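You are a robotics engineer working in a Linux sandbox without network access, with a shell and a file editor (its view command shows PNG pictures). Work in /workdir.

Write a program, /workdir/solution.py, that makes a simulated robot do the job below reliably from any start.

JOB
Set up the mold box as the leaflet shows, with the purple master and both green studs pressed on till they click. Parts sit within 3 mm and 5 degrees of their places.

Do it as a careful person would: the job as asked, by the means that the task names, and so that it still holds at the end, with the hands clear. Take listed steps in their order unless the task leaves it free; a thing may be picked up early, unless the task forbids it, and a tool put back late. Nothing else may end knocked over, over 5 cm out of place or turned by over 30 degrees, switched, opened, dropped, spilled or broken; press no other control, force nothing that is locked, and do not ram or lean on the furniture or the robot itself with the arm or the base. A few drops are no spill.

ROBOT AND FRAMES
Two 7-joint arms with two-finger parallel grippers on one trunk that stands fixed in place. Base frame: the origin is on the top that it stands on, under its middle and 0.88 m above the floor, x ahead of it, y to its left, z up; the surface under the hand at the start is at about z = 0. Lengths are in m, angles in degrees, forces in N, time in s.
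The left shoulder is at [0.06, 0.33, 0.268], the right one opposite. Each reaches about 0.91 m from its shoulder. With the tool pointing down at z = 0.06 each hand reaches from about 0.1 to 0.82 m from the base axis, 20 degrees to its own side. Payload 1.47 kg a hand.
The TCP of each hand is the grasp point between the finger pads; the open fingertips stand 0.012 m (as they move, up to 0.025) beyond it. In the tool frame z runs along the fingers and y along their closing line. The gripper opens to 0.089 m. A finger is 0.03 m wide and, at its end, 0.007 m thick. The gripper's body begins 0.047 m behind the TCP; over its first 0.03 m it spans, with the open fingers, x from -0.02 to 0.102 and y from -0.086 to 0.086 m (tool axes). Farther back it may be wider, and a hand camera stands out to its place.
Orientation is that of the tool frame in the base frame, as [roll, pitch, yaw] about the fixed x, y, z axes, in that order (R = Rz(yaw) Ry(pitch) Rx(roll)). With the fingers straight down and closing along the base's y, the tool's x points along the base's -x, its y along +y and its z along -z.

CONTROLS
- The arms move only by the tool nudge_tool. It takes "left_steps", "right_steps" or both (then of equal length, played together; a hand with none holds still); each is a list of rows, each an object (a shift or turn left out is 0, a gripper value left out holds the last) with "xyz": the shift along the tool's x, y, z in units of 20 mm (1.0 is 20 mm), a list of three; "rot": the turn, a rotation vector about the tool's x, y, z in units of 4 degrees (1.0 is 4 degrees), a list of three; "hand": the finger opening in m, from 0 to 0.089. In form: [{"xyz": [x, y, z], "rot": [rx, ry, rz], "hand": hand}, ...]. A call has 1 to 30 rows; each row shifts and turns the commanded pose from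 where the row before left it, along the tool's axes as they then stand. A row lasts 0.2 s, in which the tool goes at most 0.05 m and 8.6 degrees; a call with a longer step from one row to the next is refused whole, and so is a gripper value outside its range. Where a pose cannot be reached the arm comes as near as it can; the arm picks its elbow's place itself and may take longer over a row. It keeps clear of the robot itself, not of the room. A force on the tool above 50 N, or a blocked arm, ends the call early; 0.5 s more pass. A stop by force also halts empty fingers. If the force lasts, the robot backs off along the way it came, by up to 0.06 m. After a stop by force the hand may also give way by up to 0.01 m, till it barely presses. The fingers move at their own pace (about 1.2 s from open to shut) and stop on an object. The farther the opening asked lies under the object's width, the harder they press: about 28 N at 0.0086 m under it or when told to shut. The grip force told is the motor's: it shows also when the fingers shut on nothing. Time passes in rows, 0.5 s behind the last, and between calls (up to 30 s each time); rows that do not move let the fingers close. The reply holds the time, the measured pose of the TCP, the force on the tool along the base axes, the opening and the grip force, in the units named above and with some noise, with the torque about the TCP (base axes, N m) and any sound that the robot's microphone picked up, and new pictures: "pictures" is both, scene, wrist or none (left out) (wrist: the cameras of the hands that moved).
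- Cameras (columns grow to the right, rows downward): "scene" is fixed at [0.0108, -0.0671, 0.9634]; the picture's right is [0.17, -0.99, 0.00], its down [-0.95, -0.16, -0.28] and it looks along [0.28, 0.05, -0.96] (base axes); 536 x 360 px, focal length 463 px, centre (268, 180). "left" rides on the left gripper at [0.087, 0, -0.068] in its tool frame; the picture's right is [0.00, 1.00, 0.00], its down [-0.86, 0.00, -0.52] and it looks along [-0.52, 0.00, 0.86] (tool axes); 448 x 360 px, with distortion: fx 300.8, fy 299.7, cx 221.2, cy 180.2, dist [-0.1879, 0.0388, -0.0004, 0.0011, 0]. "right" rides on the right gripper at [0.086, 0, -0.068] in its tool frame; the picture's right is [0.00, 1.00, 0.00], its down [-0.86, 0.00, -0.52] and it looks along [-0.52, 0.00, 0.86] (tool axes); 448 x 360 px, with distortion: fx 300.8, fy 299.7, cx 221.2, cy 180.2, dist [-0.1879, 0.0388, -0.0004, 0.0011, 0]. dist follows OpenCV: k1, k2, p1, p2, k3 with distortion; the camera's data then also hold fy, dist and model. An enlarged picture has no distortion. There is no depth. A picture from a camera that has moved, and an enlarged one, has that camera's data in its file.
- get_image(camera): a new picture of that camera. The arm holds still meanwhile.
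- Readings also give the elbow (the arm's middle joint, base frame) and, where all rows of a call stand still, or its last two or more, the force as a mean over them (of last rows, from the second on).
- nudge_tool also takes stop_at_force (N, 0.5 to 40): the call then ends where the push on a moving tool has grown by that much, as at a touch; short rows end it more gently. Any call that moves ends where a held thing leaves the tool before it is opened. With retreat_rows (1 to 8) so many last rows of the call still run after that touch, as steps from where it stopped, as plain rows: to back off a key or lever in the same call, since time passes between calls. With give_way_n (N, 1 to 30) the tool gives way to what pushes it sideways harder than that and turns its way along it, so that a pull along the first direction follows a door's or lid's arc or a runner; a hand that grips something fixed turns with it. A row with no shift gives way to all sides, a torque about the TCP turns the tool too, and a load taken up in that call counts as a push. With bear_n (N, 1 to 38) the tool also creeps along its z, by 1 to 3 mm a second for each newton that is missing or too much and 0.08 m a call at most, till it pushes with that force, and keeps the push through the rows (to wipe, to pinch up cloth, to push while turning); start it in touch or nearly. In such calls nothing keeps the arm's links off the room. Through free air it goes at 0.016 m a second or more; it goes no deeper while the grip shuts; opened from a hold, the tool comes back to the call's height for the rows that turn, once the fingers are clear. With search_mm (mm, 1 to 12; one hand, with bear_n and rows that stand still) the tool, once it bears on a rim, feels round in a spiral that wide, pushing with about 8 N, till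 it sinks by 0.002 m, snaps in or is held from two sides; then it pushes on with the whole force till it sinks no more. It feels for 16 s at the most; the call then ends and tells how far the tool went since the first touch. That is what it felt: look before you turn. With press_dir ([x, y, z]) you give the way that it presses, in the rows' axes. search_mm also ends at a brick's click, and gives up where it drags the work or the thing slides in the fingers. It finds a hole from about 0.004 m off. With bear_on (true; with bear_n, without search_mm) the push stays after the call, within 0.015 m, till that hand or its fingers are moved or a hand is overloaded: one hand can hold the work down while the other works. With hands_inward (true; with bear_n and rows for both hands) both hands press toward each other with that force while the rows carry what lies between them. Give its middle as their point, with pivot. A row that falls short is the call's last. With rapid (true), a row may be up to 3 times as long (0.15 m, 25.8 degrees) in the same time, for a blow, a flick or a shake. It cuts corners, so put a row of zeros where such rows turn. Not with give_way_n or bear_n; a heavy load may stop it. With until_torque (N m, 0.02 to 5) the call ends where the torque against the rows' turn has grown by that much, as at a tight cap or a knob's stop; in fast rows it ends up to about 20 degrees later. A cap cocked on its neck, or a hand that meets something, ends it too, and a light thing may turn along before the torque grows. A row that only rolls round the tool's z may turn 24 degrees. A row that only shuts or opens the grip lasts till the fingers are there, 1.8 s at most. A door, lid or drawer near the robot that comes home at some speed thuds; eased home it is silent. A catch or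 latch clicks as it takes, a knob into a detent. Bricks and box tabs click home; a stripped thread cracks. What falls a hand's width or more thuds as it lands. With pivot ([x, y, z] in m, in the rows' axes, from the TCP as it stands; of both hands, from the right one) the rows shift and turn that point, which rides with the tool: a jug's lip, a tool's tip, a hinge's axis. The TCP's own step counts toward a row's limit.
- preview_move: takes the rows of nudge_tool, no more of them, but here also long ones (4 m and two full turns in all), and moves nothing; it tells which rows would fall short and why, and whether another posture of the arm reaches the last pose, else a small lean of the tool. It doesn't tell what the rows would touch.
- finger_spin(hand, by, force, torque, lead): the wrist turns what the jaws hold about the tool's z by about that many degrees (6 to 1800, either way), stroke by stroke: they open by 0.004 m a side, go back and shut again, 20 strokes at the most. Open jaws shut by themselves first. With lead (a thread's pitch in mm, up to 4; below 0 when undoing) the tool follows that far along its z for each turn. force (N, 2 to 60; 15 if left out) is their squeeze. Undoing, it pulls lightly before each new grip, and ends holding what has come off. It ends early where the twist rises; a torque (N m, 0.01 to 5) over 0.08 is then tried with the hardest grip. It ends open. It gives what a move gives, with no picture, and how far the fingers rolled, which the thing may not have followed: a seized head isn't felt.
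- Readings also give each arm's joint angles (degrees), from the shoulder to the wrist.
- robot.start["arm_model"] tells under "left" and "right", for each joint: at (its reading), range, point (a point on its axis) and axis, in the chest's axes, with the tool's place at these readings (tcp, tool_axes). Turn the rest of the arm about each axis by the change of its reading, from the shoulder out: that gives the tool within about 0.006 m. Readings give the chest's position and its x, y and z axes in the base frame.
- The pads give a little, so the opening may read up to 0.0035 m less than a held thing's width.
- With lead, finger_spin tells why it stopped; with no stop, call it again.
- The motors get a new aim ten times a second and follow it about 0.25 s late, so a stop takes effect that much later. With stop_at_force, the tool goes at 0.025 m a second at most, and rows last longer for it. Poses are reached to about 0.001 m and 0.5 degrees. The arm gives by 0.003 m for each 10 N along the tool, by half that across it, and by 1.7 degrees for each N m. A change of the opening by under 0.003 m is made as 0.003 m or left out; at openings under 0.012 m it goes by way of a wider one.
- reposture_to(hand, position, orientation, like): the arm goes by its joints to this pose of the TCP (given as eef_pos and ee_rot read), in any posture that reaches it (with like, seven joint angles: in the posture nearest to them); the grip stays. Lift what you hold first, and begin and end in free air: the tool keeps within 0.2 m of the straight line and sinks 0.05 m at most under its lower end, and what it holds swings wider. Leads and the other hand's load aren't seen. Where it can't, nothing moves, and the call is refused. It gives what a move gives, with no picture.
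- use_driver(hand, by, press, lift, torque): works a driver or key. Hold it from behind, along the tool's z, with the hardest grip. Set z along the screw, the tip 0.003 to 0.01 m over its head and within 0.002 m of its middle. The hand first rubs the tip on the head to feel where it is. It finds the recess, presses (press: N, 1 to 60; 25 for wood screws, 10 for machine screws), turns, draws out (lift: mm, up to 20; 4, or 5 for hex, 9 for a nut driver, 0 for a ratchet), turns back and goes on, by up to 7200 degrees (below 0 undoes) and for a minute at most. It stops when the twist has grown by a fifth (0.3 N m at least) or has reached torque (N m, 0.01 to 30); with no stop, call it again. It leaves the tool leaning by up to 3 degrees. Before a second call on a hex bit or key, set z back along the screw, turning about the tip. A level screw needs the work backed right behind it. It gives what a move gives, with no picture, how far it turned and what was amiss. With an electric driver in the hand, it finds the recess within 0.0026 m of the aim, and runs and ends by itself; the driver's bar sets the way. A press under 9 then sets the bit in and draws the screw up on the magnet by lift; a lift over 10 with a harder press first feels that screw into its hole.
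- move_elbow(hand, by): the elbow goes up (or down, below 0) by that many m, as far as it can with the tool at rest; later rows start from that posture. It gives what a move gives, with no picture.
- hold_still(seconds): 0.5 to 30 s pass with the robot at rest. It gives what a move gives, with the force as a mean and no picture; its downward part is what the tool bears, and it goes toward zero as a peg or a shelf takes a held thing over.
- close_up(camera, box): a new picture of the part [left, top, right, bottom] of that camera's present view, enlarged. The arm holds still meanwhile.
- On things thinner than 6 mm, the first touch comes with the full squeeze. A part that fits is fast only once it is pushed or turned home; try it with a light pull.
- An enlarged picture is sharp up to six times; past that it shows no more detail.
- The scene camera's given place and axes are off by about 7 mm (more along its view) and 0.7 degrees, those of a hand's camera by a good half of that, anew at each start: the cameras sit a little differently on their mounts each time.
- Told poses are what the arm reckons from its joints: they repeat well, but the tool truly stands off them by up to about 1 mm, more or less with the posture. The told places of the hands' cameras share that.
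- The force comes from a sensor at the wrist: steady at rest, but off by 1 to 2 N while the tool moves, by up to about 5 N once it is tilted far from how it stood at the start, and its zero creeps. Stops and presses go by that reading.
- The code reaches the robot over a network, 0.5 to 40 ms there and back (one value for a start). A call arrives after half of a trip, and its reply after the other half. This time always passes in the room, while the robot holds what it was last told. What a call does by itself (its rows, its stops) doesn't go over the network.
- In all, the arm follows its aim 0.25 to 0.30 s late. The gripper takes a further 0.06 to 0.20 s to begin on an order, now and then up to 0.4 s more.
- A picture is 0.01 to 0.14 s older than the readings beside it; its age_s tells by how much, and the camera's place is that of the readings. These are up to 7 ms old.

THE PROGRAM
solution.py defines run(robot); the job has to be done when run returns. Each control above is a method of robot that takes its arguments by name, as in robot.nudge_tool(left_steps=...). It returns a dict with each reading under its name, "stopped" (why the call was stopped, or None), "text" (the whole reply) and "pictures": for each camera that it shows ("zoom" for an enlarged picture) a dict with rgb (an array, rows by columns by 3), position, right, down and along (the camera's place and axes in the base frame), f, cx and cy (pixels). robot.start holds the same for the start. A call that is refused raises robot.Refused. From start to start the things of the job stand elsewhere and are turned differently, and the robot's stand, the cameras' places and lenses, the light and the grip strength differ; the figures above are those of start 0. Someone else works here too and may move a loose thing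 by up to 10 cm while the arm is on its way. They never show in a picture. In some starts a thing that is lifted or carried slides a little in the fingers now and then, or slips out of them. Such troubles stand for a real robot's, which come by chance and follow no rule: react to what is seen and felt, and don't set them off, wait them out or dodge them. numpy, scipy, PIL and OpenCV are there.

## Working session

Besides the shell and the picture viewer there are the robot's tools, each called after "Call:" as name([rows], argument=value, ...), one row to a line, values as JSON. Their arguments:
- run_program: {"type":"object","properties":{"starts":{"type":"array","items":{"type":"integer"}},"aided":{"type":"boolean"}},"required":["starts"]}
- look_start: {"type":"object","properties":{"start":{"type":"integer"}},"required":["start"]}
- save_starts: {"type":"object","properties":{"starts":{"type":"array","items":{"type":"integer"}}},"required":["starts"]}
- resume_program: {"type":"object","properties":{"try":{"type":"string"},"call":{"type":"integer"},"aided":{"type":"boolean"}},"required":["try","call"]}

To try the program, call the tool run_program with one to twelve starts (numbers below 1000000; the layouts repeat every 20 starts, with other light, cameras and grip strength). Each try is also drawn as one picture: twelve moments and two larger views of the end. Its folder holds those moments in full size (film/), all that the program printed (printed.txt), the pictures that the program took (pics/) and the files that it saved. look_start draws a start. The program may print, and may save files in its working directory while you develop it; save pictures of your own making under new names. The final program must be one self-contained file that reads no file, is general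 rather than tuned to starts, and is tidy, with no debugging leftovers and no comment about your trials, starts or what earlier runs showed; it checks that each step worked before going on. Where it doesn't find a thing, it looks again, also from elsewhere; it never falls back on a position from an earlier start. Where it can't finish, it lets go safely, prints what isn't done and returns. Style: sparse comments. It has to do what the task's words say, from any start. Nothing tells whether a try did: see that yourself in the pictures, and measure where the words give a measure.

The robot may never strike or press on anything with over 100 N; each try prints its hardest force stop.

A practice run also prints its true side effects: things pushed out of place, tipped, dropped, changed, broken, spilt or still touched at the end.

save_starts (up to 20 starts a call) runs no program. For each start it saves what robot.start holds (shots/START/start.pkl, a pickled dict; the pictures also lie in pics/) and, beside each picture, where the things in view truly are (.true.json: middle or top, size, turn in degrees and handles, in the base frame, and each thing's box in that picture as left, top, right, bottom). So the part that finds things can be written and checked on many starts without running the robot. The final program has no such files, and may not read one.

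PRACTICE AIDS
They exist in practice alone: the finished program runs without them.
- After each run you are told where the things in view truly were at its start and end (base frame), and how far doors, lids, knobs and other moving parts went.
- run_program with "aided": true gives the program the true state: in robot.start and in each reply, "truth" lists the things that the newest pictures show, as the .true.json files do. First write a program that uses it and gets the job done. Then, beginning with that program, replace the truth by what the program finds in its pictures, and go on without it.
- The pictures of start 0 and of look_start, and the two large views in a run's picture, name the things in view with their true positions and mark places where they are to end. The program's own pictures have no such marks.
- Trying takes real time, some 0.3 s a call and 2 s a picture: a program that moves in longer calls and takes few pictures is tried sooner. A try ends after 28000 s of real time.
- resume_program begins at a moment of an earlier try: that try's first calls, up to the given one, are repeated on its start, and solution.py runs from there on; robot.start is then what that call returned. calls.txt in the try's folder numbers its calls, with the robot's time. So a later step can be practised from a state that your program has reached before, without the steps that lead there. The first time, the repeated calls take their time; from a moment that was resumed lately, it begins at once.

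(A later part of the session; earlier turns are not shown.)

```bash
cd /workdir/dev; cat src/1_geometry.py src/2_arm.py
```

```text
"""Sets up the mold box: master, both studs, blue walls, orange walls, in the leaflet's order."""
import contextlib
import copy
import itertools
import math

import cv2
import numpy as np
from scipy.optimize import least_squares
from scipy.sparse.csgraph import dijkstra
from scipy.spatial.transform import Rotation

BOARD_HALF = np.array([0.1, 0.29])
BOARD_TOP = 0.009
BASE_HALF = 0.066
BASE_HEIGHT = 0.018
GROOVE_DEPTH = 0.006
PIN_HEIGHT = 0.008
CLUTTER_TOP = 0.078
HALF = {'master': (0.019, 0.019, 0.014), 'stud': (0.007, 0.007, 0.009),
        'blue': (0.06, 0.003, 0.027), 'orange': (0.06, 0.003, 0.027)}
COUNT = {'master': 1, 'stud': 2, 'blue': 2, 'orange': 2}
WALLS = ('blue', 'orange')
NAMES = {'master': 'master', 'stud': 'stud', 'blue': 'blue wall', 'orange': 'orange wall'}
TIP_HEIGHT = {'master': 0.012, 'stud': 0.0025, 'blue': 0.03, 'orange': 0.03}
# Along and across a wall.
FEELING = 0.001 * np.array([(0, 0), (0, 2), (0, -2), (0, 0), (2.5, 0), (-2.5, 0), (0, 3.5), (0, -3.5), (0, 0), (5, 0), (-5, 0), (0, 0)])
# In the base's frame: origin in the middle of its top, x toward a blue dot.
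DOTS = np.array([[0.055, 0, 0], [0, 0.055, 0], [-0.055, 0, 0], [0, -0.055, 0]])
STUD_PINS = ((0.025, -0.025), (-0.025, 0.025))
BY_FACES = 0.02  # openings under this hold a wall by its faces
CAMERA = np.array([0.087, 0, -0.068])
SIGHT_ANGLE = 24


class Setback(Exception):
    """A step went wrong and may be tried again."""


class Unreachable(Setback):
    """No safe posture or way was found; nothing has moved."""


class Slipped(Setback):
    def __init__(self, arm, part):
        super().__init__(f'the {NAMES[part.kind]} slipped out of the fingers')
        self.arm, self.part = arm, part


class GiveUp(Exception):
    """The job cannot be finished."""


def turn(axis, degrees):
    return Rotation.from_euler(axis, degrees, degrees=True).as_matrix()


def pose(p=(0, 0, 0), R=np.eye(3)):
    T = np.eye(4)
    T[:3, :3], T[:3, 3] = R, p
    return T


def level(x, y, z, yaw=0.0):
    return pose((x, y, z), turn('z', yaw))


PLAN = ([('master', level(0, 0, HALF['master'][2]))] + [('stud', level(x, y, HALF['stud'][2])) for x, y in STUD_PINS]
        + [('blue', level(x, 0, HALF['blue'][2] - GROOVE_DEPTH, 90)) for x in (0.04, -0.04)]
        + [('orange', level(0, y, HALF['orange'][2] - GROOVE_DEPTH)) for y in (0.04, -0.04)])


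def nudged(values):
    return pose(values[:3], Rotation.from_rotvec(values[3:]).as_matrix())


def moved(T, shift):
    return pose(T[:3, 3] + shift, T[:3, :3])


def at_height(T, z):
    return pose((T[0, 3], T[1, 3], z), T[:3, :3])


def carry(T, points):
    return np.asarray(points) @ T[:3, :3].T + T[:3, 3]


def azimuth(v):
    return math.degrees(math.atan2(v[1], v[0]))


def angle_between(a, b):
    return math.degrees(math.atan2(np.linalg.norm(np.cross(a, b)), np.dot(a, b)))


def tilt_of(T):
    return angle_between(T[:3, 2], (0, 0, 1))


def wrap(degrees, period=360):
    return (degrees + period / 2) % period - period / 2


def tool_at(point, heading, tilt=0.0, offset=(0, 0, 0)):
    """Tool pose that has `offset` at `point`; the camera faces `heading` and rises with `tilt`."""
    R = turn('z', heading + 180) @ turn('y', tilt) @ np.diag([-1.0, 1.0, -1.0])
    return pose(np.asarray(point) - R @ offset, R)


def tip_reach(opening):
    return -0.0299 + math.sqrt(0.055 ** 2 - (opening / 2 - 0.009) ** 2)


def finger_spheres(opening):
    tip, side, rows = tip_reach(opening), opening / 2, []
    for back, r, n in ((0.0035, 0.0035, 5), (0.011, 0.005, 4), (0.02, 0.006, 3), (0.03, 0.007, 3), (0.04, 0.009, 2)):
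        rows += [(x, side + r, tip - back, r) for x in np.linspace(r - 0.015, 0.015 - r, n)]
    rows += [(x, side + y, tip - 0.001, 0.001) for x in (-0.014, 0.014) for y in (0.001, 0.006)]
    for x in (-0.007, 0.007):
        rows += [(x, side + 0.013, tip - 0.048, 0.012), (x, side + 0.024, tip - 0.061, 0.013),
                 (x, 0.6 * side + 0.035, -0.065, 0.016)]
    return np.vstack([rows, np.multiply(rows, [1, -1, 1, 1])])


BODY_SPHERES = np.array([[0, 0.022, -0.077, 0.031], [0, -0.022, -0.077, 0.031], [0, 0, -0.115, 0.048],
                         [-0.035, 0, -0.1, 0.028], [0.088, 0, -0.075, 0.028], [0.055, 0, -0.1, 0.025]])


def solid(T, half, rounding=0.0):
    return T, np.array(half, float), rounding


def block(frame, x, y, z):
    low, high = np.transpose([x, y, z])
    return solid(frame @ pose((low + high) / 2), (high - low) / 2)


def post(x, y, top, radius):
    return solid(pose((x, y, top / 2)), (radius, radius, top / 2), radius)


def distance(solids, points):
    """Signed distance from each point to the nearest of some boxes with rounded upright edges."""
    if not solids:
        return np.ones(points.shape[:-1])
    frames, half, rounding = (np.array(column) for column in zip(*solids))
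    axes = frames[:, :3, :3]
    local = (points.reshape(-1, 3) @ np.hstack(axes)).reshape(-1, len(solids), 3)
    q = np.abs(local - np.einsum('sj,sjk->sk', frames[:, :3, 3], axes)) - half
    x, y, z = q[..., 0] + rounding, q[..., 1] + rounding, q[..., 2]
    side = np.hypot(np.maximum(x, 0), np.maximum(y, 0)) + np.minimum(np.maximum(x, y), 0) - rounding
    d = np.hypot(np.maximum(side, 0), np.maximum(z, 0)) + np.minimum(np.maximum(side, z), 0)
    return d.min(1).reshape(points.shape[:-1])


def sphere_gap(solids, spheres, T=np.eye(4)):
    return np.min(distance(solids, carry(T, spheres[:, :3])) - spheres[:, 3])


STAND = [post(0, 0, 1.2, 0.03), post(0, 0, 0.07, 0.057), block(pose(), (0, 0.062), (-0.022, 0.022), (0, 0.125)),
         block(pose(), (-0.1, 0.1), (-0.13, 0.13), (0.78, 1.2)), post(0.06, 0.33, 0.25, 0.066), post(0.06, -0.33, 0.25, 0.066)]


def room_solids(board):
    """Keep-out zones for the leaflet, the machines and the walls round the board."""
    here = pose((board[0, 3], board[1, 3], 0))
    leaflet = here @ pose((0.121, -0.07, 0), turn('y', 29))
    return [block(leaflet, (0, 0.2), (-0.235, 0.235), (0, 0.32)),
            solid(here @ pose((0.183, 0.22, 0)), (0.073, 0.077, 0.072), 0.045),
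            solid(here @ pose((0.183, 0.22, 0)), (0.046, 0.05, 0.096), 0.035),
            block(here, (0.04, 0.27), (-0.58, -0.297), (0, 0.103)),
            block(here, (0.005, 0.1), (-0.5, -0.36), (0, 0.04)),
            block(here, (0.0, 0.3), (0.35, 0.6), (0, 0.05)),
            block(here, (0.03, 0.3), (0.38, 0.6), (0, 0.395)),
            block(here, (0.225, 1), (-2, 2), (0.42, 2)),
            block(here, (-1, 1), (0.522, 1), (-1, 2)), block(here, (0.385, 1), (-2, 2), (-1, 2))]


def outline_points(kind):
    """Points whose convex hull is the part, about its middle, with z toward its top."""
    x, y, z = HALF[kind]
    if kind in WALLS:
        bevel = 0.002
        return np.array([(i * a, j * y, h) for i in (-1, 1) for j in (-1, 1) for a, h in ((x, -z), (x, z - bevel), (x - bevel, z))])
    edge = 0.005
    arc = np.linspace(0, np.pi / 2, 7)
    rings = [(x, -z)] + list(zip(x - edge + edge * np.cos(arc), z - edge + edge * np.sin(arc)))
    around = np.linspace(0, 2 * np.pi, 40, endpoint=False)
    return np.array([(r * math.cos(a), r * math.sin(a), h) for r, h in rings for a in around])


OUTLINES = {kind: outline_points(kind) for kind in HALF}


class Part:
    def __init__(self, kind, T):
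        self.kind, self.T, self.seat, self.drift = kind, T, None, 0.0
        self.failed_grasps, self.tries = [], 0

    @property
    def p(self):
        return self.T[:3, 3]

    @property
    def bottom(self):
        return carry(self.T, OUTLINES[self.kind])[:, 2].min()

    @property
    def upright(self):
        return tilt_of(self.T) < (15 if self.kind in WALLS else 8)

    @property
    def astray(self):
        """Whether a wall is neither in its seat nor standing on the board."""
        return self.kind in WALLS and self.seat is None and not (self.upright and self.bottom < BOARD_TOP + 0.006)

    def sit(self, base, seat, drift=0.0):
        """Counts the part as in its seat, off by `drift` along its groove."""
        self.T, self.seat, self.drift = base @ seat @ pose((drift, 0, 0)), seat, drift

    def solid(self):
        return solid(self.T, HALF[self.kind], 0 if self.kind in WALLS else HALF[self.kind][0])

    def spheres(self, T):
        if self.kind in WALLS:
            return np.array([(*carry(T, (x, 0, z)), 0.009) for x in np.linspace(-0.053, 0.053, 6) for z in (-0.02, 0.02)])
        return np.array([(*T[:3, 3], 1.15 * max(HALF[self.kind]))])


def footing(part):
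    """How far the part is from resting on the table, the board, the base or what is seated on that."""
    top = BOARD_TOP + BASE_HEIGHT
    higher = np.array([0, 1, 2]) * HALF['blue'][2] - GROOVE_DEPTH if part.kind in WALLS else []
    return min(np.r_[0, BOARD_TOP, top + np.r_[0, 2 * HALF['master'][2], higher]] - part.bottom, key=abs)


def squared(R, axis, wanted):
    """R after the least turn that brings `axis` onto `wanted`."""
    return Rotation.align_vectors([wanted], [axis])[0].as_matrix() @ R


def settled(part):
    """A measured pose, with the tilt and height that the part's support leaves it."""
    R = part.T[:3, :3]
    for axis in R.T[1:] if part.kind in WALLS else R.T[2:]:
        if abs(axis[2]) > 0.988:
            R = squared(R, axis, (0, 0, axis[2]))
        elif abs(axis[2]) < 0.15 and part.kind not in WALLS:
            R = squared(R, axis, axis * (1, 1, 0))
    miss = footing(Part(part.kind, pose(part.p, R)))
    return pose(part.p + (0, 0, miss if abs(miss) < 0.003 else 0), R)


def between_pads(kind, T, opening):
    """A part's pose in the tool's frame once the pads have centred and squared it."""
    R = T[:3, :3]
    axis = R[:, 1] if kind in WALLS and opening < BY_FACES else R[:, 2]
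    if kind not in WALLS:
        R = squared(R, axis, axis * ((0, 1, 0) if abs(axis[1]) > 0.7 else (1, 0, 1)))
    elif opening < BY_FACES or abs(axis[1]) > 0.99:
        R = squared(R, axis, axis * (0, 1, 0))
    return pose(T[:3, 3] * (1, 0, 1), R)


def spin(axis, angles):
    K = np.cross(np.eye(3), axis)
    return np.eye(3) + np.sin(angles)[:, None, None] * K + (1 - np.cos(angles))[:, None, None] * (K @ K)


class Chain:
    """Kinematics of one arm, for many postures at once."""
    PLAIN = np.radians([[-110, -96, -120, 20, -136, -2, -180], [150, 90, 120, 182, 136, 165, 180]])

    def __init__(self, model, chest):
        self.at = np.radians(model['at'])
        low, high = np.radians(model['range']).T
        self.low, self.high = np.maximum(low, self.PLAIN[0]), np.minimum(high, self.PLAIN[1])
        self.points = carry(chest, model['point'])
        self.axes = np.array(model['axis']) @ chest[:3, :3].T
        self.axes /= np.linalg.norm(self.axes, axis=1, keepdims=True)
        self.tool = chest @ pose(model['tcp'], Rotation.from_matrix(np.transpose(model['tool_axes'])).as_matrix())

    def forward(self, q):
        R, t = np.eye(3)[None], np.zeros((len(q), 3))
        points, axes = np.empty((2, len(q), 7, 3))
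        for i in range(7):
            points[:, i], axes[:, i] = R @ self.points[i] + t, R @ self.axes[i]
            R = R @ spin(self.axes[i], q[:, i] - self.at[i])
            t = points[:, i] - R @ self.points[i]
        T = np.tile(np.eye(4), (len(q), 1, 1))
        T[:, :3, :3], T[:, :3, 3] = R, t
        return points, axes, T @ self.tool

    def solve(self, q, goal, rounds):
        """Postures near q that reach the goals, and how freely the tool can move there (below 0: not reached)."""
        for _ in range(rounds):
            points, axes, T = self.forward(q)
            twist = Rotation.from_matrix(goal[:, :3, :3] @ T[:, :3, :3].transpose(0, 2, 1)).as_rotvec()
            error = np.hstack([goal[:, :3, 3] - T[:, :3, 3], 0.2 * twist])
            J = np.concatenate([np.cross(axes, T[:, None, :3, 3] - points), 0.2 * axes], 2)
            gram = J.transpose(0, 2, 1) @ J
            step = (J @ np.linalg.solve(gram + 1e-4 * np.eye(6), error[..., None]))[..., 0]
            q = q + step / np.maximum(1, np.abs(step).max(1, keepdims=True) / 0.5)
        ease = np.sqrt(np.abs(np.linalg.eigvalsh(gram)[:, 0]))
        return q, np.where(np.linalg.norm(error, axis=1) < 5e-4, ease, -1)

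    def margin(self, q):
        return np.degrees(np.minimum(q - self.low, self.high - q).min(1))

    def spheres(self, q, tool_spheres):
        """Centres and radii of spheres that cover the arm: five at the shoulder, thirteen to the wrist, then the hand's."""
        P, A, T = self.forward(q)
        shoulder, elbow, wrist = P[:, 1], P[:, 3], P[:, 4]
        along = A[:, 4] * np.sign(np.sum(A[:, 4] * (wrist - elbow), 1, keepdims=True))
        links = [(shoulder + d * A[:, 1], 0.062) for d in (-0.04, 0.04)]
        links += [(shoulder + t * (P[:, 2] - shoulder), 0.062) for t in (0, 0.33, 0.66, 1)]
        for side in (-1, 1):
            links += [(elbow + side * 0.05 * A[:, 3], 0.068), (wrist - 0.27 * along + side * 0.05 * A[:, 3], 0.062)]
            links += [(wrist - 0.08 * along + side * 0.045 * A[:, 5], 0.044), (wrist + side * 0.04 * A[:, 5], 0.052)]
        links += [(wrist - d * along, 0.052) for d in (0.25, 0.2, 0.15, 0)]
        links += [(T[:, :3, 3] - d * T[:, :3, 2], 0.05) for d in (0.16, 0.2, 0.245)]
        tool = tool_spheres[:, :3] @ T[:, :3, :3].transpose(0, 2, 1) + T[:, None, :3, 3]
        centres = np.concatenate([np.stack([c for c, _ in links], 1), tool], 1)
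        return centres, np.r_[[r for _, r in links], tool_spheres[:, 3]]


class Link:
    """The line to the robot; keeps the newest readings and counts the parts heard to click home."""

    def __init__(self, robot):
        self.robot, self.readings, self.clicks = robot, robot.start, 0

    def call(self, name, **arguments):
        try:
            reply = getattr(self.robot, name)(**arguments)
        except self.robot.Refused as refusal:
            raise Unreachable(f'{name} was refused: {refusal}') from None
        if 'left_eef_pos' in reply:
            self.readings = reply
        heard = str(reply.get('heard'))
        self.clicks += heard.count('snap') - heard.count('pop')
        return reply


class Arm:
    SEEDS = np.radians([[-30, -50, -60, 70, -120, 10, -170], [110, 50, 60, 165, 120, 110, 170]])
    EFFORT = np.array([1.1, 1.4, 1.1, 1.1, 0.8, 0.8, 0.25])
    REST = np.radians([0, -40, 0, 80, 0, 100, -150])

    def __init__(self, link, side):
        start = link.readings
        chest = pose(start['chest position'], Rotation.from_matrix(np.transpose(start['chest axes'])).as_matrix())
        self.link, self.side, self.chain = link, side, Chain(start['arm_model'][side], chest)
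        self.aim = self.pose
        self.mount, self.gains, self.calibrated = pose(), None, False
        self.held, self.in_hand = None, None
        self.other = None
        self.random = np.random.default_rng(1)

    def reading(self, name):
        return self.link.readings[f'{self.side}_{name}']

    @property
    def pose(self):
        return pose(self.reading('eef_pos'), turn('xyz', self.reading('ee_rot')))

    @property
    def joints(self):
        return np.radians(self.reading('joint angles'))

    @property
    def opening(self):
        return self.reading('grip_width')

    def command(self, name, **arguments):
        reply = self.link.call(name, **arguments)
        if self.held and ('left the tool' in (reply['stopped'] or '') or self.opening < 0.002):
            part, self.held, self.aim = self.held, None, self.pose
            raise Slipped(self, part)
        return reply

    def nudge(self, rows, **options):
        return self.command('nudge_tool', **{f'{self.side}_steps': rows}, **options)

    def tool_spheres(self, opening=None):
        rows = [BODY_SPHERES, finger_spheres(self.opening if opening is None else opening)]
        if self.held:
            sag = 0.012 if self.held.kind in WALLS else 0
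            rows.append(self.held.spheres(moved(self.in_hand, (0, 0, sag))))
        return np.vstack(rows)

    def clearance(self, q, solids, tool_spheres, other_q):
        centres, radii = self.chain.spheres(q, tool_spheres)
        others, other_radii = self.other.chain.spheres(other_q[None], self.other.tool_spheres()[::3])
        room = distance(solids, centres[:, 4:]) - radii[4:]
        across = np.linalg.norm(centres[:, :, None] - others[0], axis=-1) - radii[:, None] - other_radii - 0.01
        own = np.linalg.norm(centres[:, 18:, None] - centres[:, None, :5], axis=-1) - radii[18:, None] - radii[:5]
        return np.minimum.reduce([room.min(1), across.min((1, 2)), own.min((1, 2))])

    def postures(self, paths, solids, other_q, tries=14):
        """For each path of tool poses, the best posture to begin it in and that posture's merit."""
        goals = np.repeat(np.array(paths), tries, 0)
        seeds = self.random.uniform(*self.SEEDS, (len(goals), 7))
        seeds[::tries] = self.joints
        first, _ = self.chain.solve(seeds, goals[:, 0], 25)
        middle = (self.chain.low + self.chain.high) / 2
        q = first = (first - middle + np.pi) % (2 * np.pi) - np.pi + middle
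        gap, margin, ease = np.full((3, len(q)), [[0.035], [25.0], [0.06]])
        for i in range(goals.shape[1]):
            q, freedom = self.chain.solve(q, goals[:, i], 6)
            gap = np.minimum(gap, self.clearance(q, solids, BODY_SPHERES, other_q))
            margin, ease = np.minimum(margin, self.chain.margin(q)), np.minimum(ease, freedom)
        merit = gap / 0.035 + margin / 50 + ease / 0.12 - 0.15 * np.linalg.norm((first - self.joints) * self.EFFORT, axis=1)
        merit -= 0.5 * np.maximum(0, np.abs(first[:, 2]) - 1.2) + 0.5 * np.maximum(0, np.abs(first[:, 0] - 0.7) - 1.3)
        merit = np.where((gap > 0.003) & (margin > 4) & (ease > 0.015), merit, -np.inf).reshape(len(paths), tries)
        best = merit.argmax(1) + tries * np.arange(len(paths))
        return first[best], merit.max(1)

    def route(self, goal, solids):
        """Postures to pass through, from a lazily checked random road map."""
        start, tool_spheres = self.joints, self.tool_spheres()

        def gap(q):
            return self.clearance(q, solids, tool_spheres, self.other.joints)

        need = min(0.015, gap(np.array([start, goal])).min() - 0.003)
        between = np.linspace(start, goal, 5).repeat(4, 0)
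        higher = self.chain.forward(between)[2]
        higher[:, 2, 3] = np.maximum(higher[:, 2, 3], higher[[0, -1], 2, 3].min()) + np.tile([0.012, 0.03, 0.07, 0.14], 5)
        raised = self.chain.solve(between, higher, 8)[0]
        for count, spread in ((0, 0), (60, 0.25), (120, 0.5), (200, 0.9)):
            nodes = start + self.random.random((count, 1)) * (goal - start) + self.random.normal(0, spread, (count, 7))
            nodes = np.vstack([raised, nodes])
            nodes = np.vstack([start, goal, nodes[(self.chain.margin(nodes) > 6) & (gap(nodes) > need + 0.004)]])
            cost = np.linalg.norm((nodes[:, None] - nodes) * self.EFFORT, axis=-1) + 0.15
            checked = set()
            for _ in range(150):
                before = dijkstra(cost, indices=1, return_predecessors=True)[1]
                if before[0] < 0:
                    break
                way = [0]
                while way[-1] != 1:
                    way.append(before[way[-1]])
                for a, b in zip(way, way[1:]):
                    steps = 3 + int(np.abs(nodes[a] - nodes[b]).max() / 0.06)
                    if (a, b) not in checked and gap(np.linspace(nodes[a], nodes[b], steps)).min() < need:
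                        cost[a, b] = cost[b, a] = np.inf
                        break
                    checked.add((a, b))
                else:
                    return nodes[way]
        raise Unreachable(f'no free way for the {self.side} arm')

    def travel(self, goal, solids, T=None):
        way = self.route(goal, solids)
        stops = []
        for a, b in zip(way, way[1:]):
            legs = 1 + int(np.max(np.abs(b - a) / np.radians([45, 35, 45, 45, 70, 60, 130])))
            stops += list(np.linspace(a, b, legs + 1)[1:])
        poses = self.chain.forward(np.array(stops))[2]
        if T is not None:
            poses[-1] = T
        for q, target in zip(stops, poses):
            angles = Rotation.from_matrix(target[:3, :3]).as_euler('xyz', degrees=True)
            reply = self.command('reposture_to', hand=self.side, position=target[:3, 3].tolist(),
                                 orientation=angles.tolist(), like=np.degrees(q).tolist())
            self.aim = self.pose if reply['stopped'] else target
            if reply['stopped'] or np.abs(self.joints - q).max() > 0.6:
                raise Setback(f"the {self.side} arm did not get there: {reply['stopped']}")

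    def preview(self, path):
        """Asks the robot whether it could follow some straight moves from here."""
        shifts = np.diff([T[:3, 3] for T in (self.aim, *path)], axis=0) @ self.aim[:3, :3]
        rows = [{'xyz': (shift / 0.04).tolist()} for shift in shifts.repeat(2, 0)]
        if rows and 'fall short' in self.link.call('preview_move', **{f'{self.side}_steps': rows})['text']:
            raise Unreachable(f'the {self.side} hand would fall short')

    def slide(self, T, step=0.03, stop=None):
        """Straight move. With `stop` it ends at a touch of that force, and tells whether it did."""
        while True:
            start = self.aim
            shift = T[:3, 3] - start[:3, 3]
            twist = Rotation.from_matrix(start[:3, :3].T @ T[:3, :3]).as_rotvec()
            count = max(1, math.ceil(np.linalg.norm(shift) / step), math.ceil(np.linalg.norm(twist) / 0.12))
            rows, aim = [], start
            for _ in range(min(count, 30)):
                local = aim[:3, :3].T @ shift / count
                rows.append({'xyz': (local / 0.02).tolist(), 'rot': (np.degrees(twist) / count / 4).tolist()})
                aim = aim @ nudged(np.r_[local, twist / count])
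            reply = self.nudge(rows, stop_at_force=stop) if stop else self.nudge(rows)
            self.aim = aim
            if reply['stopped']:
                if not stop or 'force' not in reply['stopped']:
                    self.aim = self.pose
                    raise Setback(f"the {self.side} hand was stopped: {reply['stopped']}")
                done = (self.pose[:3, 3] - start[:3, 3]) @ shift / max(shift @ shift, 1e-9)
                self.aim = moved(aim, start[:3, 3] + done * shift - aim[:3, 3])
                return True
            if count <= 30:
                return False

    def go(self, T, step=0.03, stop=None):
        """Straight move that has to arrive."""
        touched = self.slide(T, step, stop)
        miss = T[:3, 3] - self.pose[:3, 3]
        if not touched and 0.0015 < np.linalg.norm(miss) < 0.015:
            self.aim = moved(self.aim, -miss)
            touched = self.slide(T, step, stop)
        if touched or np.linalg.norm(T[:3, 3] - self.pose[:3, 3]) > 0.004:
            raise Setback(f'the {self.side} hand ' + ('met something on its way' if touched else 'fell short'))

    def rise(self, z, step=0.03):
        if self.aim[2, 3] < z:
            self.slide(at_height(self.aim, z), step)

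    def grip(self, opening):
        self.nudge([{'hand': opening}])

    def feel_for_hole(self):
        down = -self.aim[2, :3]
        self.nudge([{'xyz': [0, 0, 0]}] * 3, bear_n=8, search_mm=5, press_dir=down.tolist())
        self.aim = pose(self.pose[:3, 3], self.aim[:3, :3])

    def look(self, point=None, radius=None):
        """A picture of the hand's camera; with a point, enlarged round it."""
        if point is None:
            picture = self.link.call('get_image', camera=self.side)['pictures'][self.side]
        else:
            lens = self.link.robot.start['pictures'][self.side]
            height, width = lens['rgb'].shape[:2]
            eye = self.pose @ pose(CAMERA, turn('y', -31.2) @ turn('z', 90)) @ self.mount
            local = carry(np.linalg.inv(eye), point)
            u, v = Lens(lens).pixels(local[None])[0]
            half_v = np.clip(lens['f'] * radius / local[2], height / 12, height / 2)
            half_u = half_v * width / height
            u, v = np.clip(u, half_u, width - half_u), np.clip(v, half_v, height - half_v)
            box = [int(round(x)) for x in (u - half_u, v - half_v, u + half_u, v + half_v)]
            picture = self.link.call('close_up', camera=self.side, box=box)['pictures']['zoom']
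        if self.gains is None:
            self.gains = white_balance(picture['rgb'])
        return View(picture, self)
```

```bash
cd /workdir/dev; cat src/3_vision.py
```

```text
def white_balance(rgb):
    """Channel gains that make the table cloth grey."""
    pixels = cv2.blur(rgb, (3, 3)).reshape(-1, 3) + 1.0
    gains = np.ones(3)
    for limit in (0.3, 0.15, 0.1):
        shown = pixels * gains
        top = shown.max(1)
        pale = (1 - shown.min(1) / top < limit) & (top > np.median(top)) & (pixels.max(1) < 250)
        if pale.sum() > 500:
            white = np.median(pixels[pale] / pixels[pale].mean(1, keepdims=True), 0)
            gains = 1 / white
    return gains


def colour_mask(rgb, kind):
    r, g, b = np.moveaxis(np.log(rgb + 4), -1, 0)
    red, blue = r - g, b - g
    if kind == 'master':
        return (red + 0.55 * blue > 0.22) & (blue > 0.25 * red - 0.14) & (red > 0.12)
    if kind == 'stud':
        return (red + 0.5 * blue < -0.27) & (blue < 0.25 * red)
    if kind == 'blue':
        return (blue - 0.2 * red > 0.28) & (red < 0.02)
    if kind == 'orange':
        sheen = (rgb[..., 0] > 180) & (rgb[..., 0] - rgb[..., 1] > 46) & (blue < 0)
        shade = (rgb[..., 0] > 95) & (red > 0.49) & (red < 0.68) & (blue < -0.25)
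        glare = (rgb[..., 0] > 150) & (red > 0.14) & (blue < -0.03) & (blue > -1.15 * red)
        return sheen | glare | shade | (blue + 0.7 * np.maximum(red - 0.5, 0) < -0.64) & (red > 0.33)
    return (red > 0.1) & (red < 0.5) & (blue < -0.15) & (blue > -0.7)


class Lens:
    def __init__(self, picture):
        f = picture['f']
        self.K = np.array([[f, 0, picture['cx'] - 0.5], [0, picture.get('fy', f), picture['cy'] - 0.5], [0, 0, 1]])
        self.dist = np.array(picture.get('dist', np.zeros(5)), float)

    def pixels(self, local):
        k1, k2, p1, p2, k3 = self.dist
        x, y = np.moveaxis(local[..., :2] / np.maximum(local[..., 2:], 1e-3), -1, 0)
        rr = x * x + y * y
        radial = 1 + rr * (k1 + rr * (k2 + rr * k3))
        bent = np.stack([x * radial + 2 * p1 * x * y + p2 * (rr + 2 * x * x),
                         y * radial + 2 * p2 * x * y + p1 * (rr + 2 * y * y)], -1)
        return bent * self.K[[0, 1], [0, 1]] + self.K[:2, 2]

    def rays(self, pixels):
        enough = (cv2.TERM_CRITERIA_COUNT, 20, 0)
        flat = cv2.undistortPointsIter(np.reshape(pixels, (-1, 1, 2)).astype(float), self.K, self.dist, None, None, enough)
        return np.c_[flat[:, 0], np.ones(len(flat))]


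class View:
    """A hand camera's picture with its place in the room."""

    def __init__(self, picture, arm):
        self.arm, self.lens, self.tool = arm, Lens(picture), arm.pose
        self.rgb = cv2.GaussianBlur((picture['rgb'] * arm.gains).astype(np.float32), (0, 0), 0.7)
        self.rgb *= 200 / np.percentile(self.rgb.max(-1), 90)
        axes = np.transpose([picture['right'], picture['down'], picture['along']])
        self.told = pose(picture['position'], Rotation.from_matrix(axes).as_matrix())
        free = np.zeros(self.rgb.shape[:2], np.uint8)
        free[3:-3, 3:-3] = 1
        spheres = finger_spheres(arm.opening)
        local = carry(np.linalg.inv(self.T) @ self.tool, spheres[:, :3])
        for (u, v), size in zip(self.lens.pixels(local), self.lens.K[0, 0] * (spheres[:, 3] + 0.002) / local[:, 2]):
            cv2.circle(free, (int(np.clip(u, -9e3, 9e3)), int(np.clip(v, -9e3, 9e3))), int(size), 0, -1)
        self.free = free > 0

    @property
    def T(self):
        return self.told @ self.arm.mount

    @property
    def eye(self):
        return self.T[:3, 3]

    def pixels(self, points):
        return self.lens.pixels(carry(np.linalg.inv(self.T), points))

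    def on_plane(self, pixels, z):
        rays = self.lens.rays(pixels) @ self.T[:3, :3].T
        return self.eye + rays * ((z - self.eye[2]) / np.minimum(rays[:, 2], -1e-3))[:, None]

    def lacks(self, part, others):
        """Whether the part's place is in plain sight and shows nothing of its colour."""
        corners = self.pixels(carry(part.T, OUTLINES[part.kind]))
        left, top = np.maximum(corners.min(0) - 4, 0).astype(int)
        right, bottom = np.maximum(corners.max(0) + 5, 0).astype(int)
        window = np.s_[top:bottom, left:right]
        free = self.free[window]
        if not free.size or free.mean() < 0.97 or sight_gap(self.eye, part.p[None], others)[0] < 0.003:
            return False
        return colour_mask(self.rgb[window], part.kind).mean() < 0.03

    def cover(self, parts, scale):
        """The pixels that some parts, enlarged about their middles, take up."""
        cover = np.zeros(self.free.shape, np.uint8)
        for part in parts:
            corners = self.pixels(carry(part.T, scale * OUTLINES[part.kind]))
            if np.abs(corners).max() < 3000:
                cv2.fillConvexPoly(cover, cv2.convexHull(corners.astype(np.int32)), 1)
        return cover

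    def share_on(self, outline, parts, scale):
        """The share of an outline that lies on some parts."""
        u, v = outline.astype(int).T
        return np.mean(cv2.dilate(self.cover(parts, scale), np.ones((11, 11)))[v, u] > 0)

    def without(self, parts):
        """This view with some parts greyed out, so that they cannot merge with another of their colour."""
        view, cover = copy.copy(self), self.cover(parts, 1.12)
        view.rgb = np.where(cover[..., None], np.float32(128), self.rgb)
        view.free = self.free & (cv2.dilate(cover, np.ones((7, 7))) == 0)
        return view

    def hole_shade(self, part):
        """How bright the middle of a round part's upper end is, against the ring about it."""
        up = part.T[:3, 2] * np.sign(part.T[2, 2])
        circle = np.array([(math.cos(a), math.sin(a), 0) for a in np.arange(0, 6.2, 0.26)])
        middle, ring = (self.pixels(part.p + HALF[part.kind][2] * up + r * circle).astype(np.float32)[None]
                        for r in (0.0015, HALF[part.kind][0] * 0.3 + 0.0033))
        grey = self.rgb.max(-1)
        return np.median(cv2.remap(grey, middle, None, cv2.INTER_LINEAR)) / np.median(cv2.remap(grey, ring, None, cv2.INTER_LINEAR) + 1)

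    def colour_share(self, kind, points):
        where = self.pixels(points).astype(np.float32)[None]
        return colour_mask(cv2.remap(self.rgb, where, None, cv2.INTER_LINEAR), kind).mean()

    def shows_inverted(self, part):
        """Above 0 where the hole or the slots are seen at the other end than the part's pose has them."""
        if part.kind not in WALLS:
            return (0.72 - self.hole_shade(part)) * np.sign(part.T[2, 2])
        slots = np.array([(x, 0, z) for x in (-0.04, 0.04) for z in np.linspace(0.008, 0.022, 8)])
        upper, lower = (self.colour_share(part.kind, carry(part.T, slots * side)) for side in (1, -1))
        return upper - lower if part.kind == 'blue' else lower - upper

    def from_above(self, centre, half, cell):
        """The picture laid onto the level plane through `centre`; rows run along x."""
        x, y = (centre[i] + np.arange(-half[i], half[i], cell) for i in (0, 1))
        grid = np.stack(np.broadcast_arrays(x[:, None], y[None], centre[2]), -1)
        where = np.clip(self.pixels(grid), -10, 9e3).astype(np.float32)
        seen = cv2.remap(self.free.astype(np.uint8), where, None, cv2.INTER_NEAREST) > 0
        return cv2.remap(self.rgb, where, None, cv2.INTER_LINEAR), seen, grid

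    def blobs(self, kind, z, grain=3):
        """Patches of a part's colour as (place at height z, area in square metres, outline in pixels)."""
        speck = cv2.getStructuringElement(cv2.MORPH_ELLIPSE, (grain, grain))
        mask = cv2.morphologyEx(colour_mask(self.rgb, kind).astype(np.uint8), cv2.MORPH_OPEN, speck)
        found = []
        for contour in cv2.findContours(mask, cv2.RETR_EXTERNAL, cv2.CHAIN_APPROX_NONE)[0]:
            moments = cv2.moments(cv2.convexHull(contour))
            if moments['m00'] > 12:
                place = self.on_plane([moments['m10'] / moments['m00'], moments['m01'] / moments['m00']], z)[0]
                scale = carry(np.linalg.inv(self.T), place)[2] / self.lens.K[0, 0]
                found.append((place, moments['m00'] * scale ** 2, contour[:, 0]))
        return found

    def tangents(self, outline, place, others):
        """Planes (normal, offset, spread) through the camera that touch an outline where nothing hides it."""
        rays = self.lens.rays(outline)
        angles = np.radians(np.arange(3, 360, 7.5))
        ways = np.c_[np.cos(angles), np.sin(angles)]
        reach = ways @ rays[:, :2].T
        touch = reach.argmax(1)
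        normals = np.c_[ways, -reach.max(1)] @ self.T[:3, :3].T
        normals /= np.linalg.norm(normals, axis=1, keepdims=True)
        u, v = np.round(outline[touch]).astype(int).T
        sights = rays[touch] @ self.T[:3, :3].T
        ends = self.eye + sights * (sights @ (place - self.eye) / np.sum(sights ** 2, 1))[:, None]
        usable = self.free[v, u] & (sight_gap(self.eye, ends, others) > 0.0015)
        pixel = np.linalg.norm(ends - self.eye, axis=1) / self.lens.K[0, 0]
        return np.c_[normals, normals @ self.eye + 0.9 * pixel, np.maximum(0.0004, pixel)][usable]


def sight_gap(eye, points, solids):
    """How near the lines of sight to some points pass the solids."""
    back = eye - points
    back /= np.linalg.norm(back, axis=1, keepdims=True)
    samples = points[:, None] + np.arange(0.006, 0.11, 0.003)[:, None] * back[:, None]
    return distance(solids, samples).min(1)


def fit_outline(kind, planes, place, slack):
    """Fits a pose place(x) to tangent planes; `slack` is the spread allowed for each x. Gives the pose and its misfit."""
    slack = np.array(slack)
    start = place(0 * slack)
    if kind in WALLS and len(slack) == 3 and tilt_of(start) < 15:
        # A standing wall's foot is hidden or tinted by what it stands in.
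        corners = carry(start, OUTLINES[kind])
        planes = planes[corners[(planes[:, :3] @ corners.T).argmax(1), 2] > start[2, 3]]
        if len(planes) < 6:
            return start, np.inf

    def misses(x):
        T = place(x * slack)
        return ((planes[:, :3] @ carry(T, OUTLINES[kind]).T).max(1) - planes[:, 3]) / planes[:, 4]

    x = np.zeros(len(slack))
    for loss in ('soft_l1', 'cauchy'):
        x = least_squares(lambda x: np.r_[misses(x), x], x, loss=loss, max_nfev=40).x
    return place(x * slack), float(np.mean(np.log1p(misses(x) ** 2)))


def fit_free(kind, planes, centre, starts):
    """Best free pose of a part, from several starting orientations."""
    slack = (0.03, 0.03, 0.015, 60, 60, 30)[:6 if kind in WALLS else 5]
    fits = [fit_outline(kind, planes, lambda x, R=R: pose(centre + x[:3], R @ turn('xyz'[:len(x) - 3], x[3:])), slack)
            for R in starts]
    return min(fits, key=lambda fit: fit[1] + 80 * min(0.004, abs(footing(Part(kind, fit[0])))))


def long_axis(view, outline, z):
    """The direction and the length of an outline that is laid onto a level plane."""
    ground = view.on_plane(outline, z)[:, :2]
    axis = np.linalg.svd(ground - ground.mean(0), full_matrices=False)[2][0]
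    return azimuth(axis), np.ptp(ground @ axis)


def crossing_point(eyes, places):
    """The point nearest to the lines of sight from some eyes through some places."""
    across = [np.eye(3) - np.outer(ray, ray) / (ray @ ray) for ray in np.subtract(places, eyes)]
    return np.linalg.solve(sum(across), sum(A @ eye for A, eye in zip(across, eyes)))


def fit_board(views, otherwise=None):
    """Pose of the rectangle that covers the most wood."""
    cell, centre, half = 0.003, (0.27, 0.03, BOARD_TOP), (0.3, 0.55)
    layers = [view.from_above(centre, half, cell) for view in views]
    wood = sum(np.where(colour_mask(rgb, 'wood'), 1.0, -0.3) * seen for rgb, seen, _ in layers).astype(np.float32)
    middle, best = (half[1] / cell, half[0] / cell), (0, None)
    for yaw in np.arange(-20, 20.1, 0.5):
        M = cv2.getRotationMatrix2D(middle, -yaw, 1)
        cover = cv2.blur(cv2.warpAffine(wood, M, wood.shape[::-1]), tuple(int(round(2 * h / cell)) for h in BOARD_HALF[::-1]))
        row, column = np.unravel_index(cover.argmax(), cover.shape)
        if cover[row, column] > best[0]:
            x, y = turn('z', yaw)[:2, :2] @ [row * cell - half[0], column * cell - half[1]] + centre[:2]
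            best = cover[row, column], level(x, y, 0, yaw)
    return best[1] if best[0] > 0.25 else otherwise


def find_dots(view, centre, half):
    """The base's coloured dots near a point, as (0 for blue or 1 for orange, place, pixel)."""
    cell = 0.0005
    rgb, seen, grid = view.from_above(centre, (half, half), cell)
    blueness = (rgb[..., 2] - rgb[..., 0]) / (rgb.max(-1) + 10)
    radius = np.hypot(*np.mgrid[-18:19, -18:19]) * cell
    disc, ring = radius < 0.0038, (radius > 0.0068) & (radius < 0.009)

    def mean(image, kernel):
        return cv2.filter2D(image, -1, (kernel / kernel.sum()).astype(np.float32))

    around = mean(blueness, ring)
    unrest = np.sqrt(np.maximum(mean(blueness ** 2, ring) - around ** 2, 0))
    plain = (np.abs(around) < 0.22) & (cv2.erode(seen.astype(np.uint8), (radius < 0.0065).astype(np.uint8)) > 0)
    dots = []
    for colour, sign in enumerate((1, -1)):
        contrast = sign * (mean(blueness, disc) - around)
        score = np.where(plain, contrast - 1.5 * unrest, 0)
        for row, column in np.argwhere((score > 0.08) & (score == cv2.dilate(score, np.ones((21, 21))))):
            if min(row, column, len(score) - 1 - row, len(score) - 1 - column) < 18:
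                continue
            window = np.s_[row - 18:row + 19, column - 18:column + 19]
            share = sign * (blueness[window] - around[row, column]) / contrast[row, column]
            weight = np.clip(2 * share - 0.5, 0, 1) * (radius < 0.0072)
            r, g, b = rgb[window][disc].mean(0)
            if 0.72 < weight.sum() * cell ** 2 / (np.pi * 0.005 ** 2) < 1.4 and min(r, b) * 0.95 < g < max(r, b):
                place = np.average(grid[window].reshape(-1, 3), 0, weight.ravel())
                dots.append((colour, place, view.pixels(place)))
    return dots


def match_dots(dots, prior):
    """The base pose that explains the most dots, and {dot index: pixel}. One or two only count near the prior."""
    def matches(T, within):
        return {k: pixel for k, spot in enumerate(carry(T, DOTS)) for colour, place, pixel in dots
                if colour == k % 2 and np.linalg.norm(place - spot) < within}

    best = (1.0, prior, None if prior is None else matches(prior, 0.005))
    for (i, a), (j, b) in itertools.permutations(itertools.product(range(4), dots), 2):
        seen, known = b[1] - a[1], DOTS[j] - DOTS[i]
        if i >= j or (i % 2, j % 2) != (a[0], b[0]) or abs(np.linalg.norm(seen) / np.linalg.norm(known) - 1) > 0.12:
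            continue
        R = turn('z', azimuth(seen) - azimuth(known))
        T = pose((a[1] + b[1] - R @ (DOTS[i] + DOTS[j])) / 2, R)
        matched = matches(T, 0.008)
        score = len(matched) - (1.5 if prior is None else min(1.5, np.linalg.norm(T[:2, 3] - prior[:2, 3]) / 0.012))
        if prior is not None and abs(wrap(azimuth(R[:, 0]) - azimuth(prior[:3, 0]))) > 90:
            continue
        if score > best[0]:
            best = score, T, matched
    return best[1:]


def fit_base(sightings, guess, mount=None):
    """Base pose from dots seen in some views; with a mount, the camera's true seat on the hand is fitted too."""
    slack = np.r_[0.05, 0.05, 0.002 if mount is None else 0.0003, 30, 0.003, 0.003, 0.007, [0.008] * 3]

    def unpack(x):
        x = x * slack[:len(x)]
        return guess @ level(*x[:4]), None if mount is None else nudged(x[4:])

    def misses(x):
        base, seat = unpack(x)
        errors = []
        for view, matched in sightings:
            eye = view.T if seat is None else view.told @ seat
            local = carry(np.linalg.inv(eye) @ base, DOTS[list(matched)])
            off = view.lens.pixels(local) - list(matched.values())
            errors.append((off * local[:, 2:] / view.lens.K[0, 0]).ravel())
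        return np.concatenate(errors)

    x = least_squares(lambda x: np.r_[np.arcsinh(misses(x) / 0.0003), x], np.zeros(4 if mount is None else 10)).x
    return *unpack(x), np.sqrt(np.mean(misses(x) ** 2))
```

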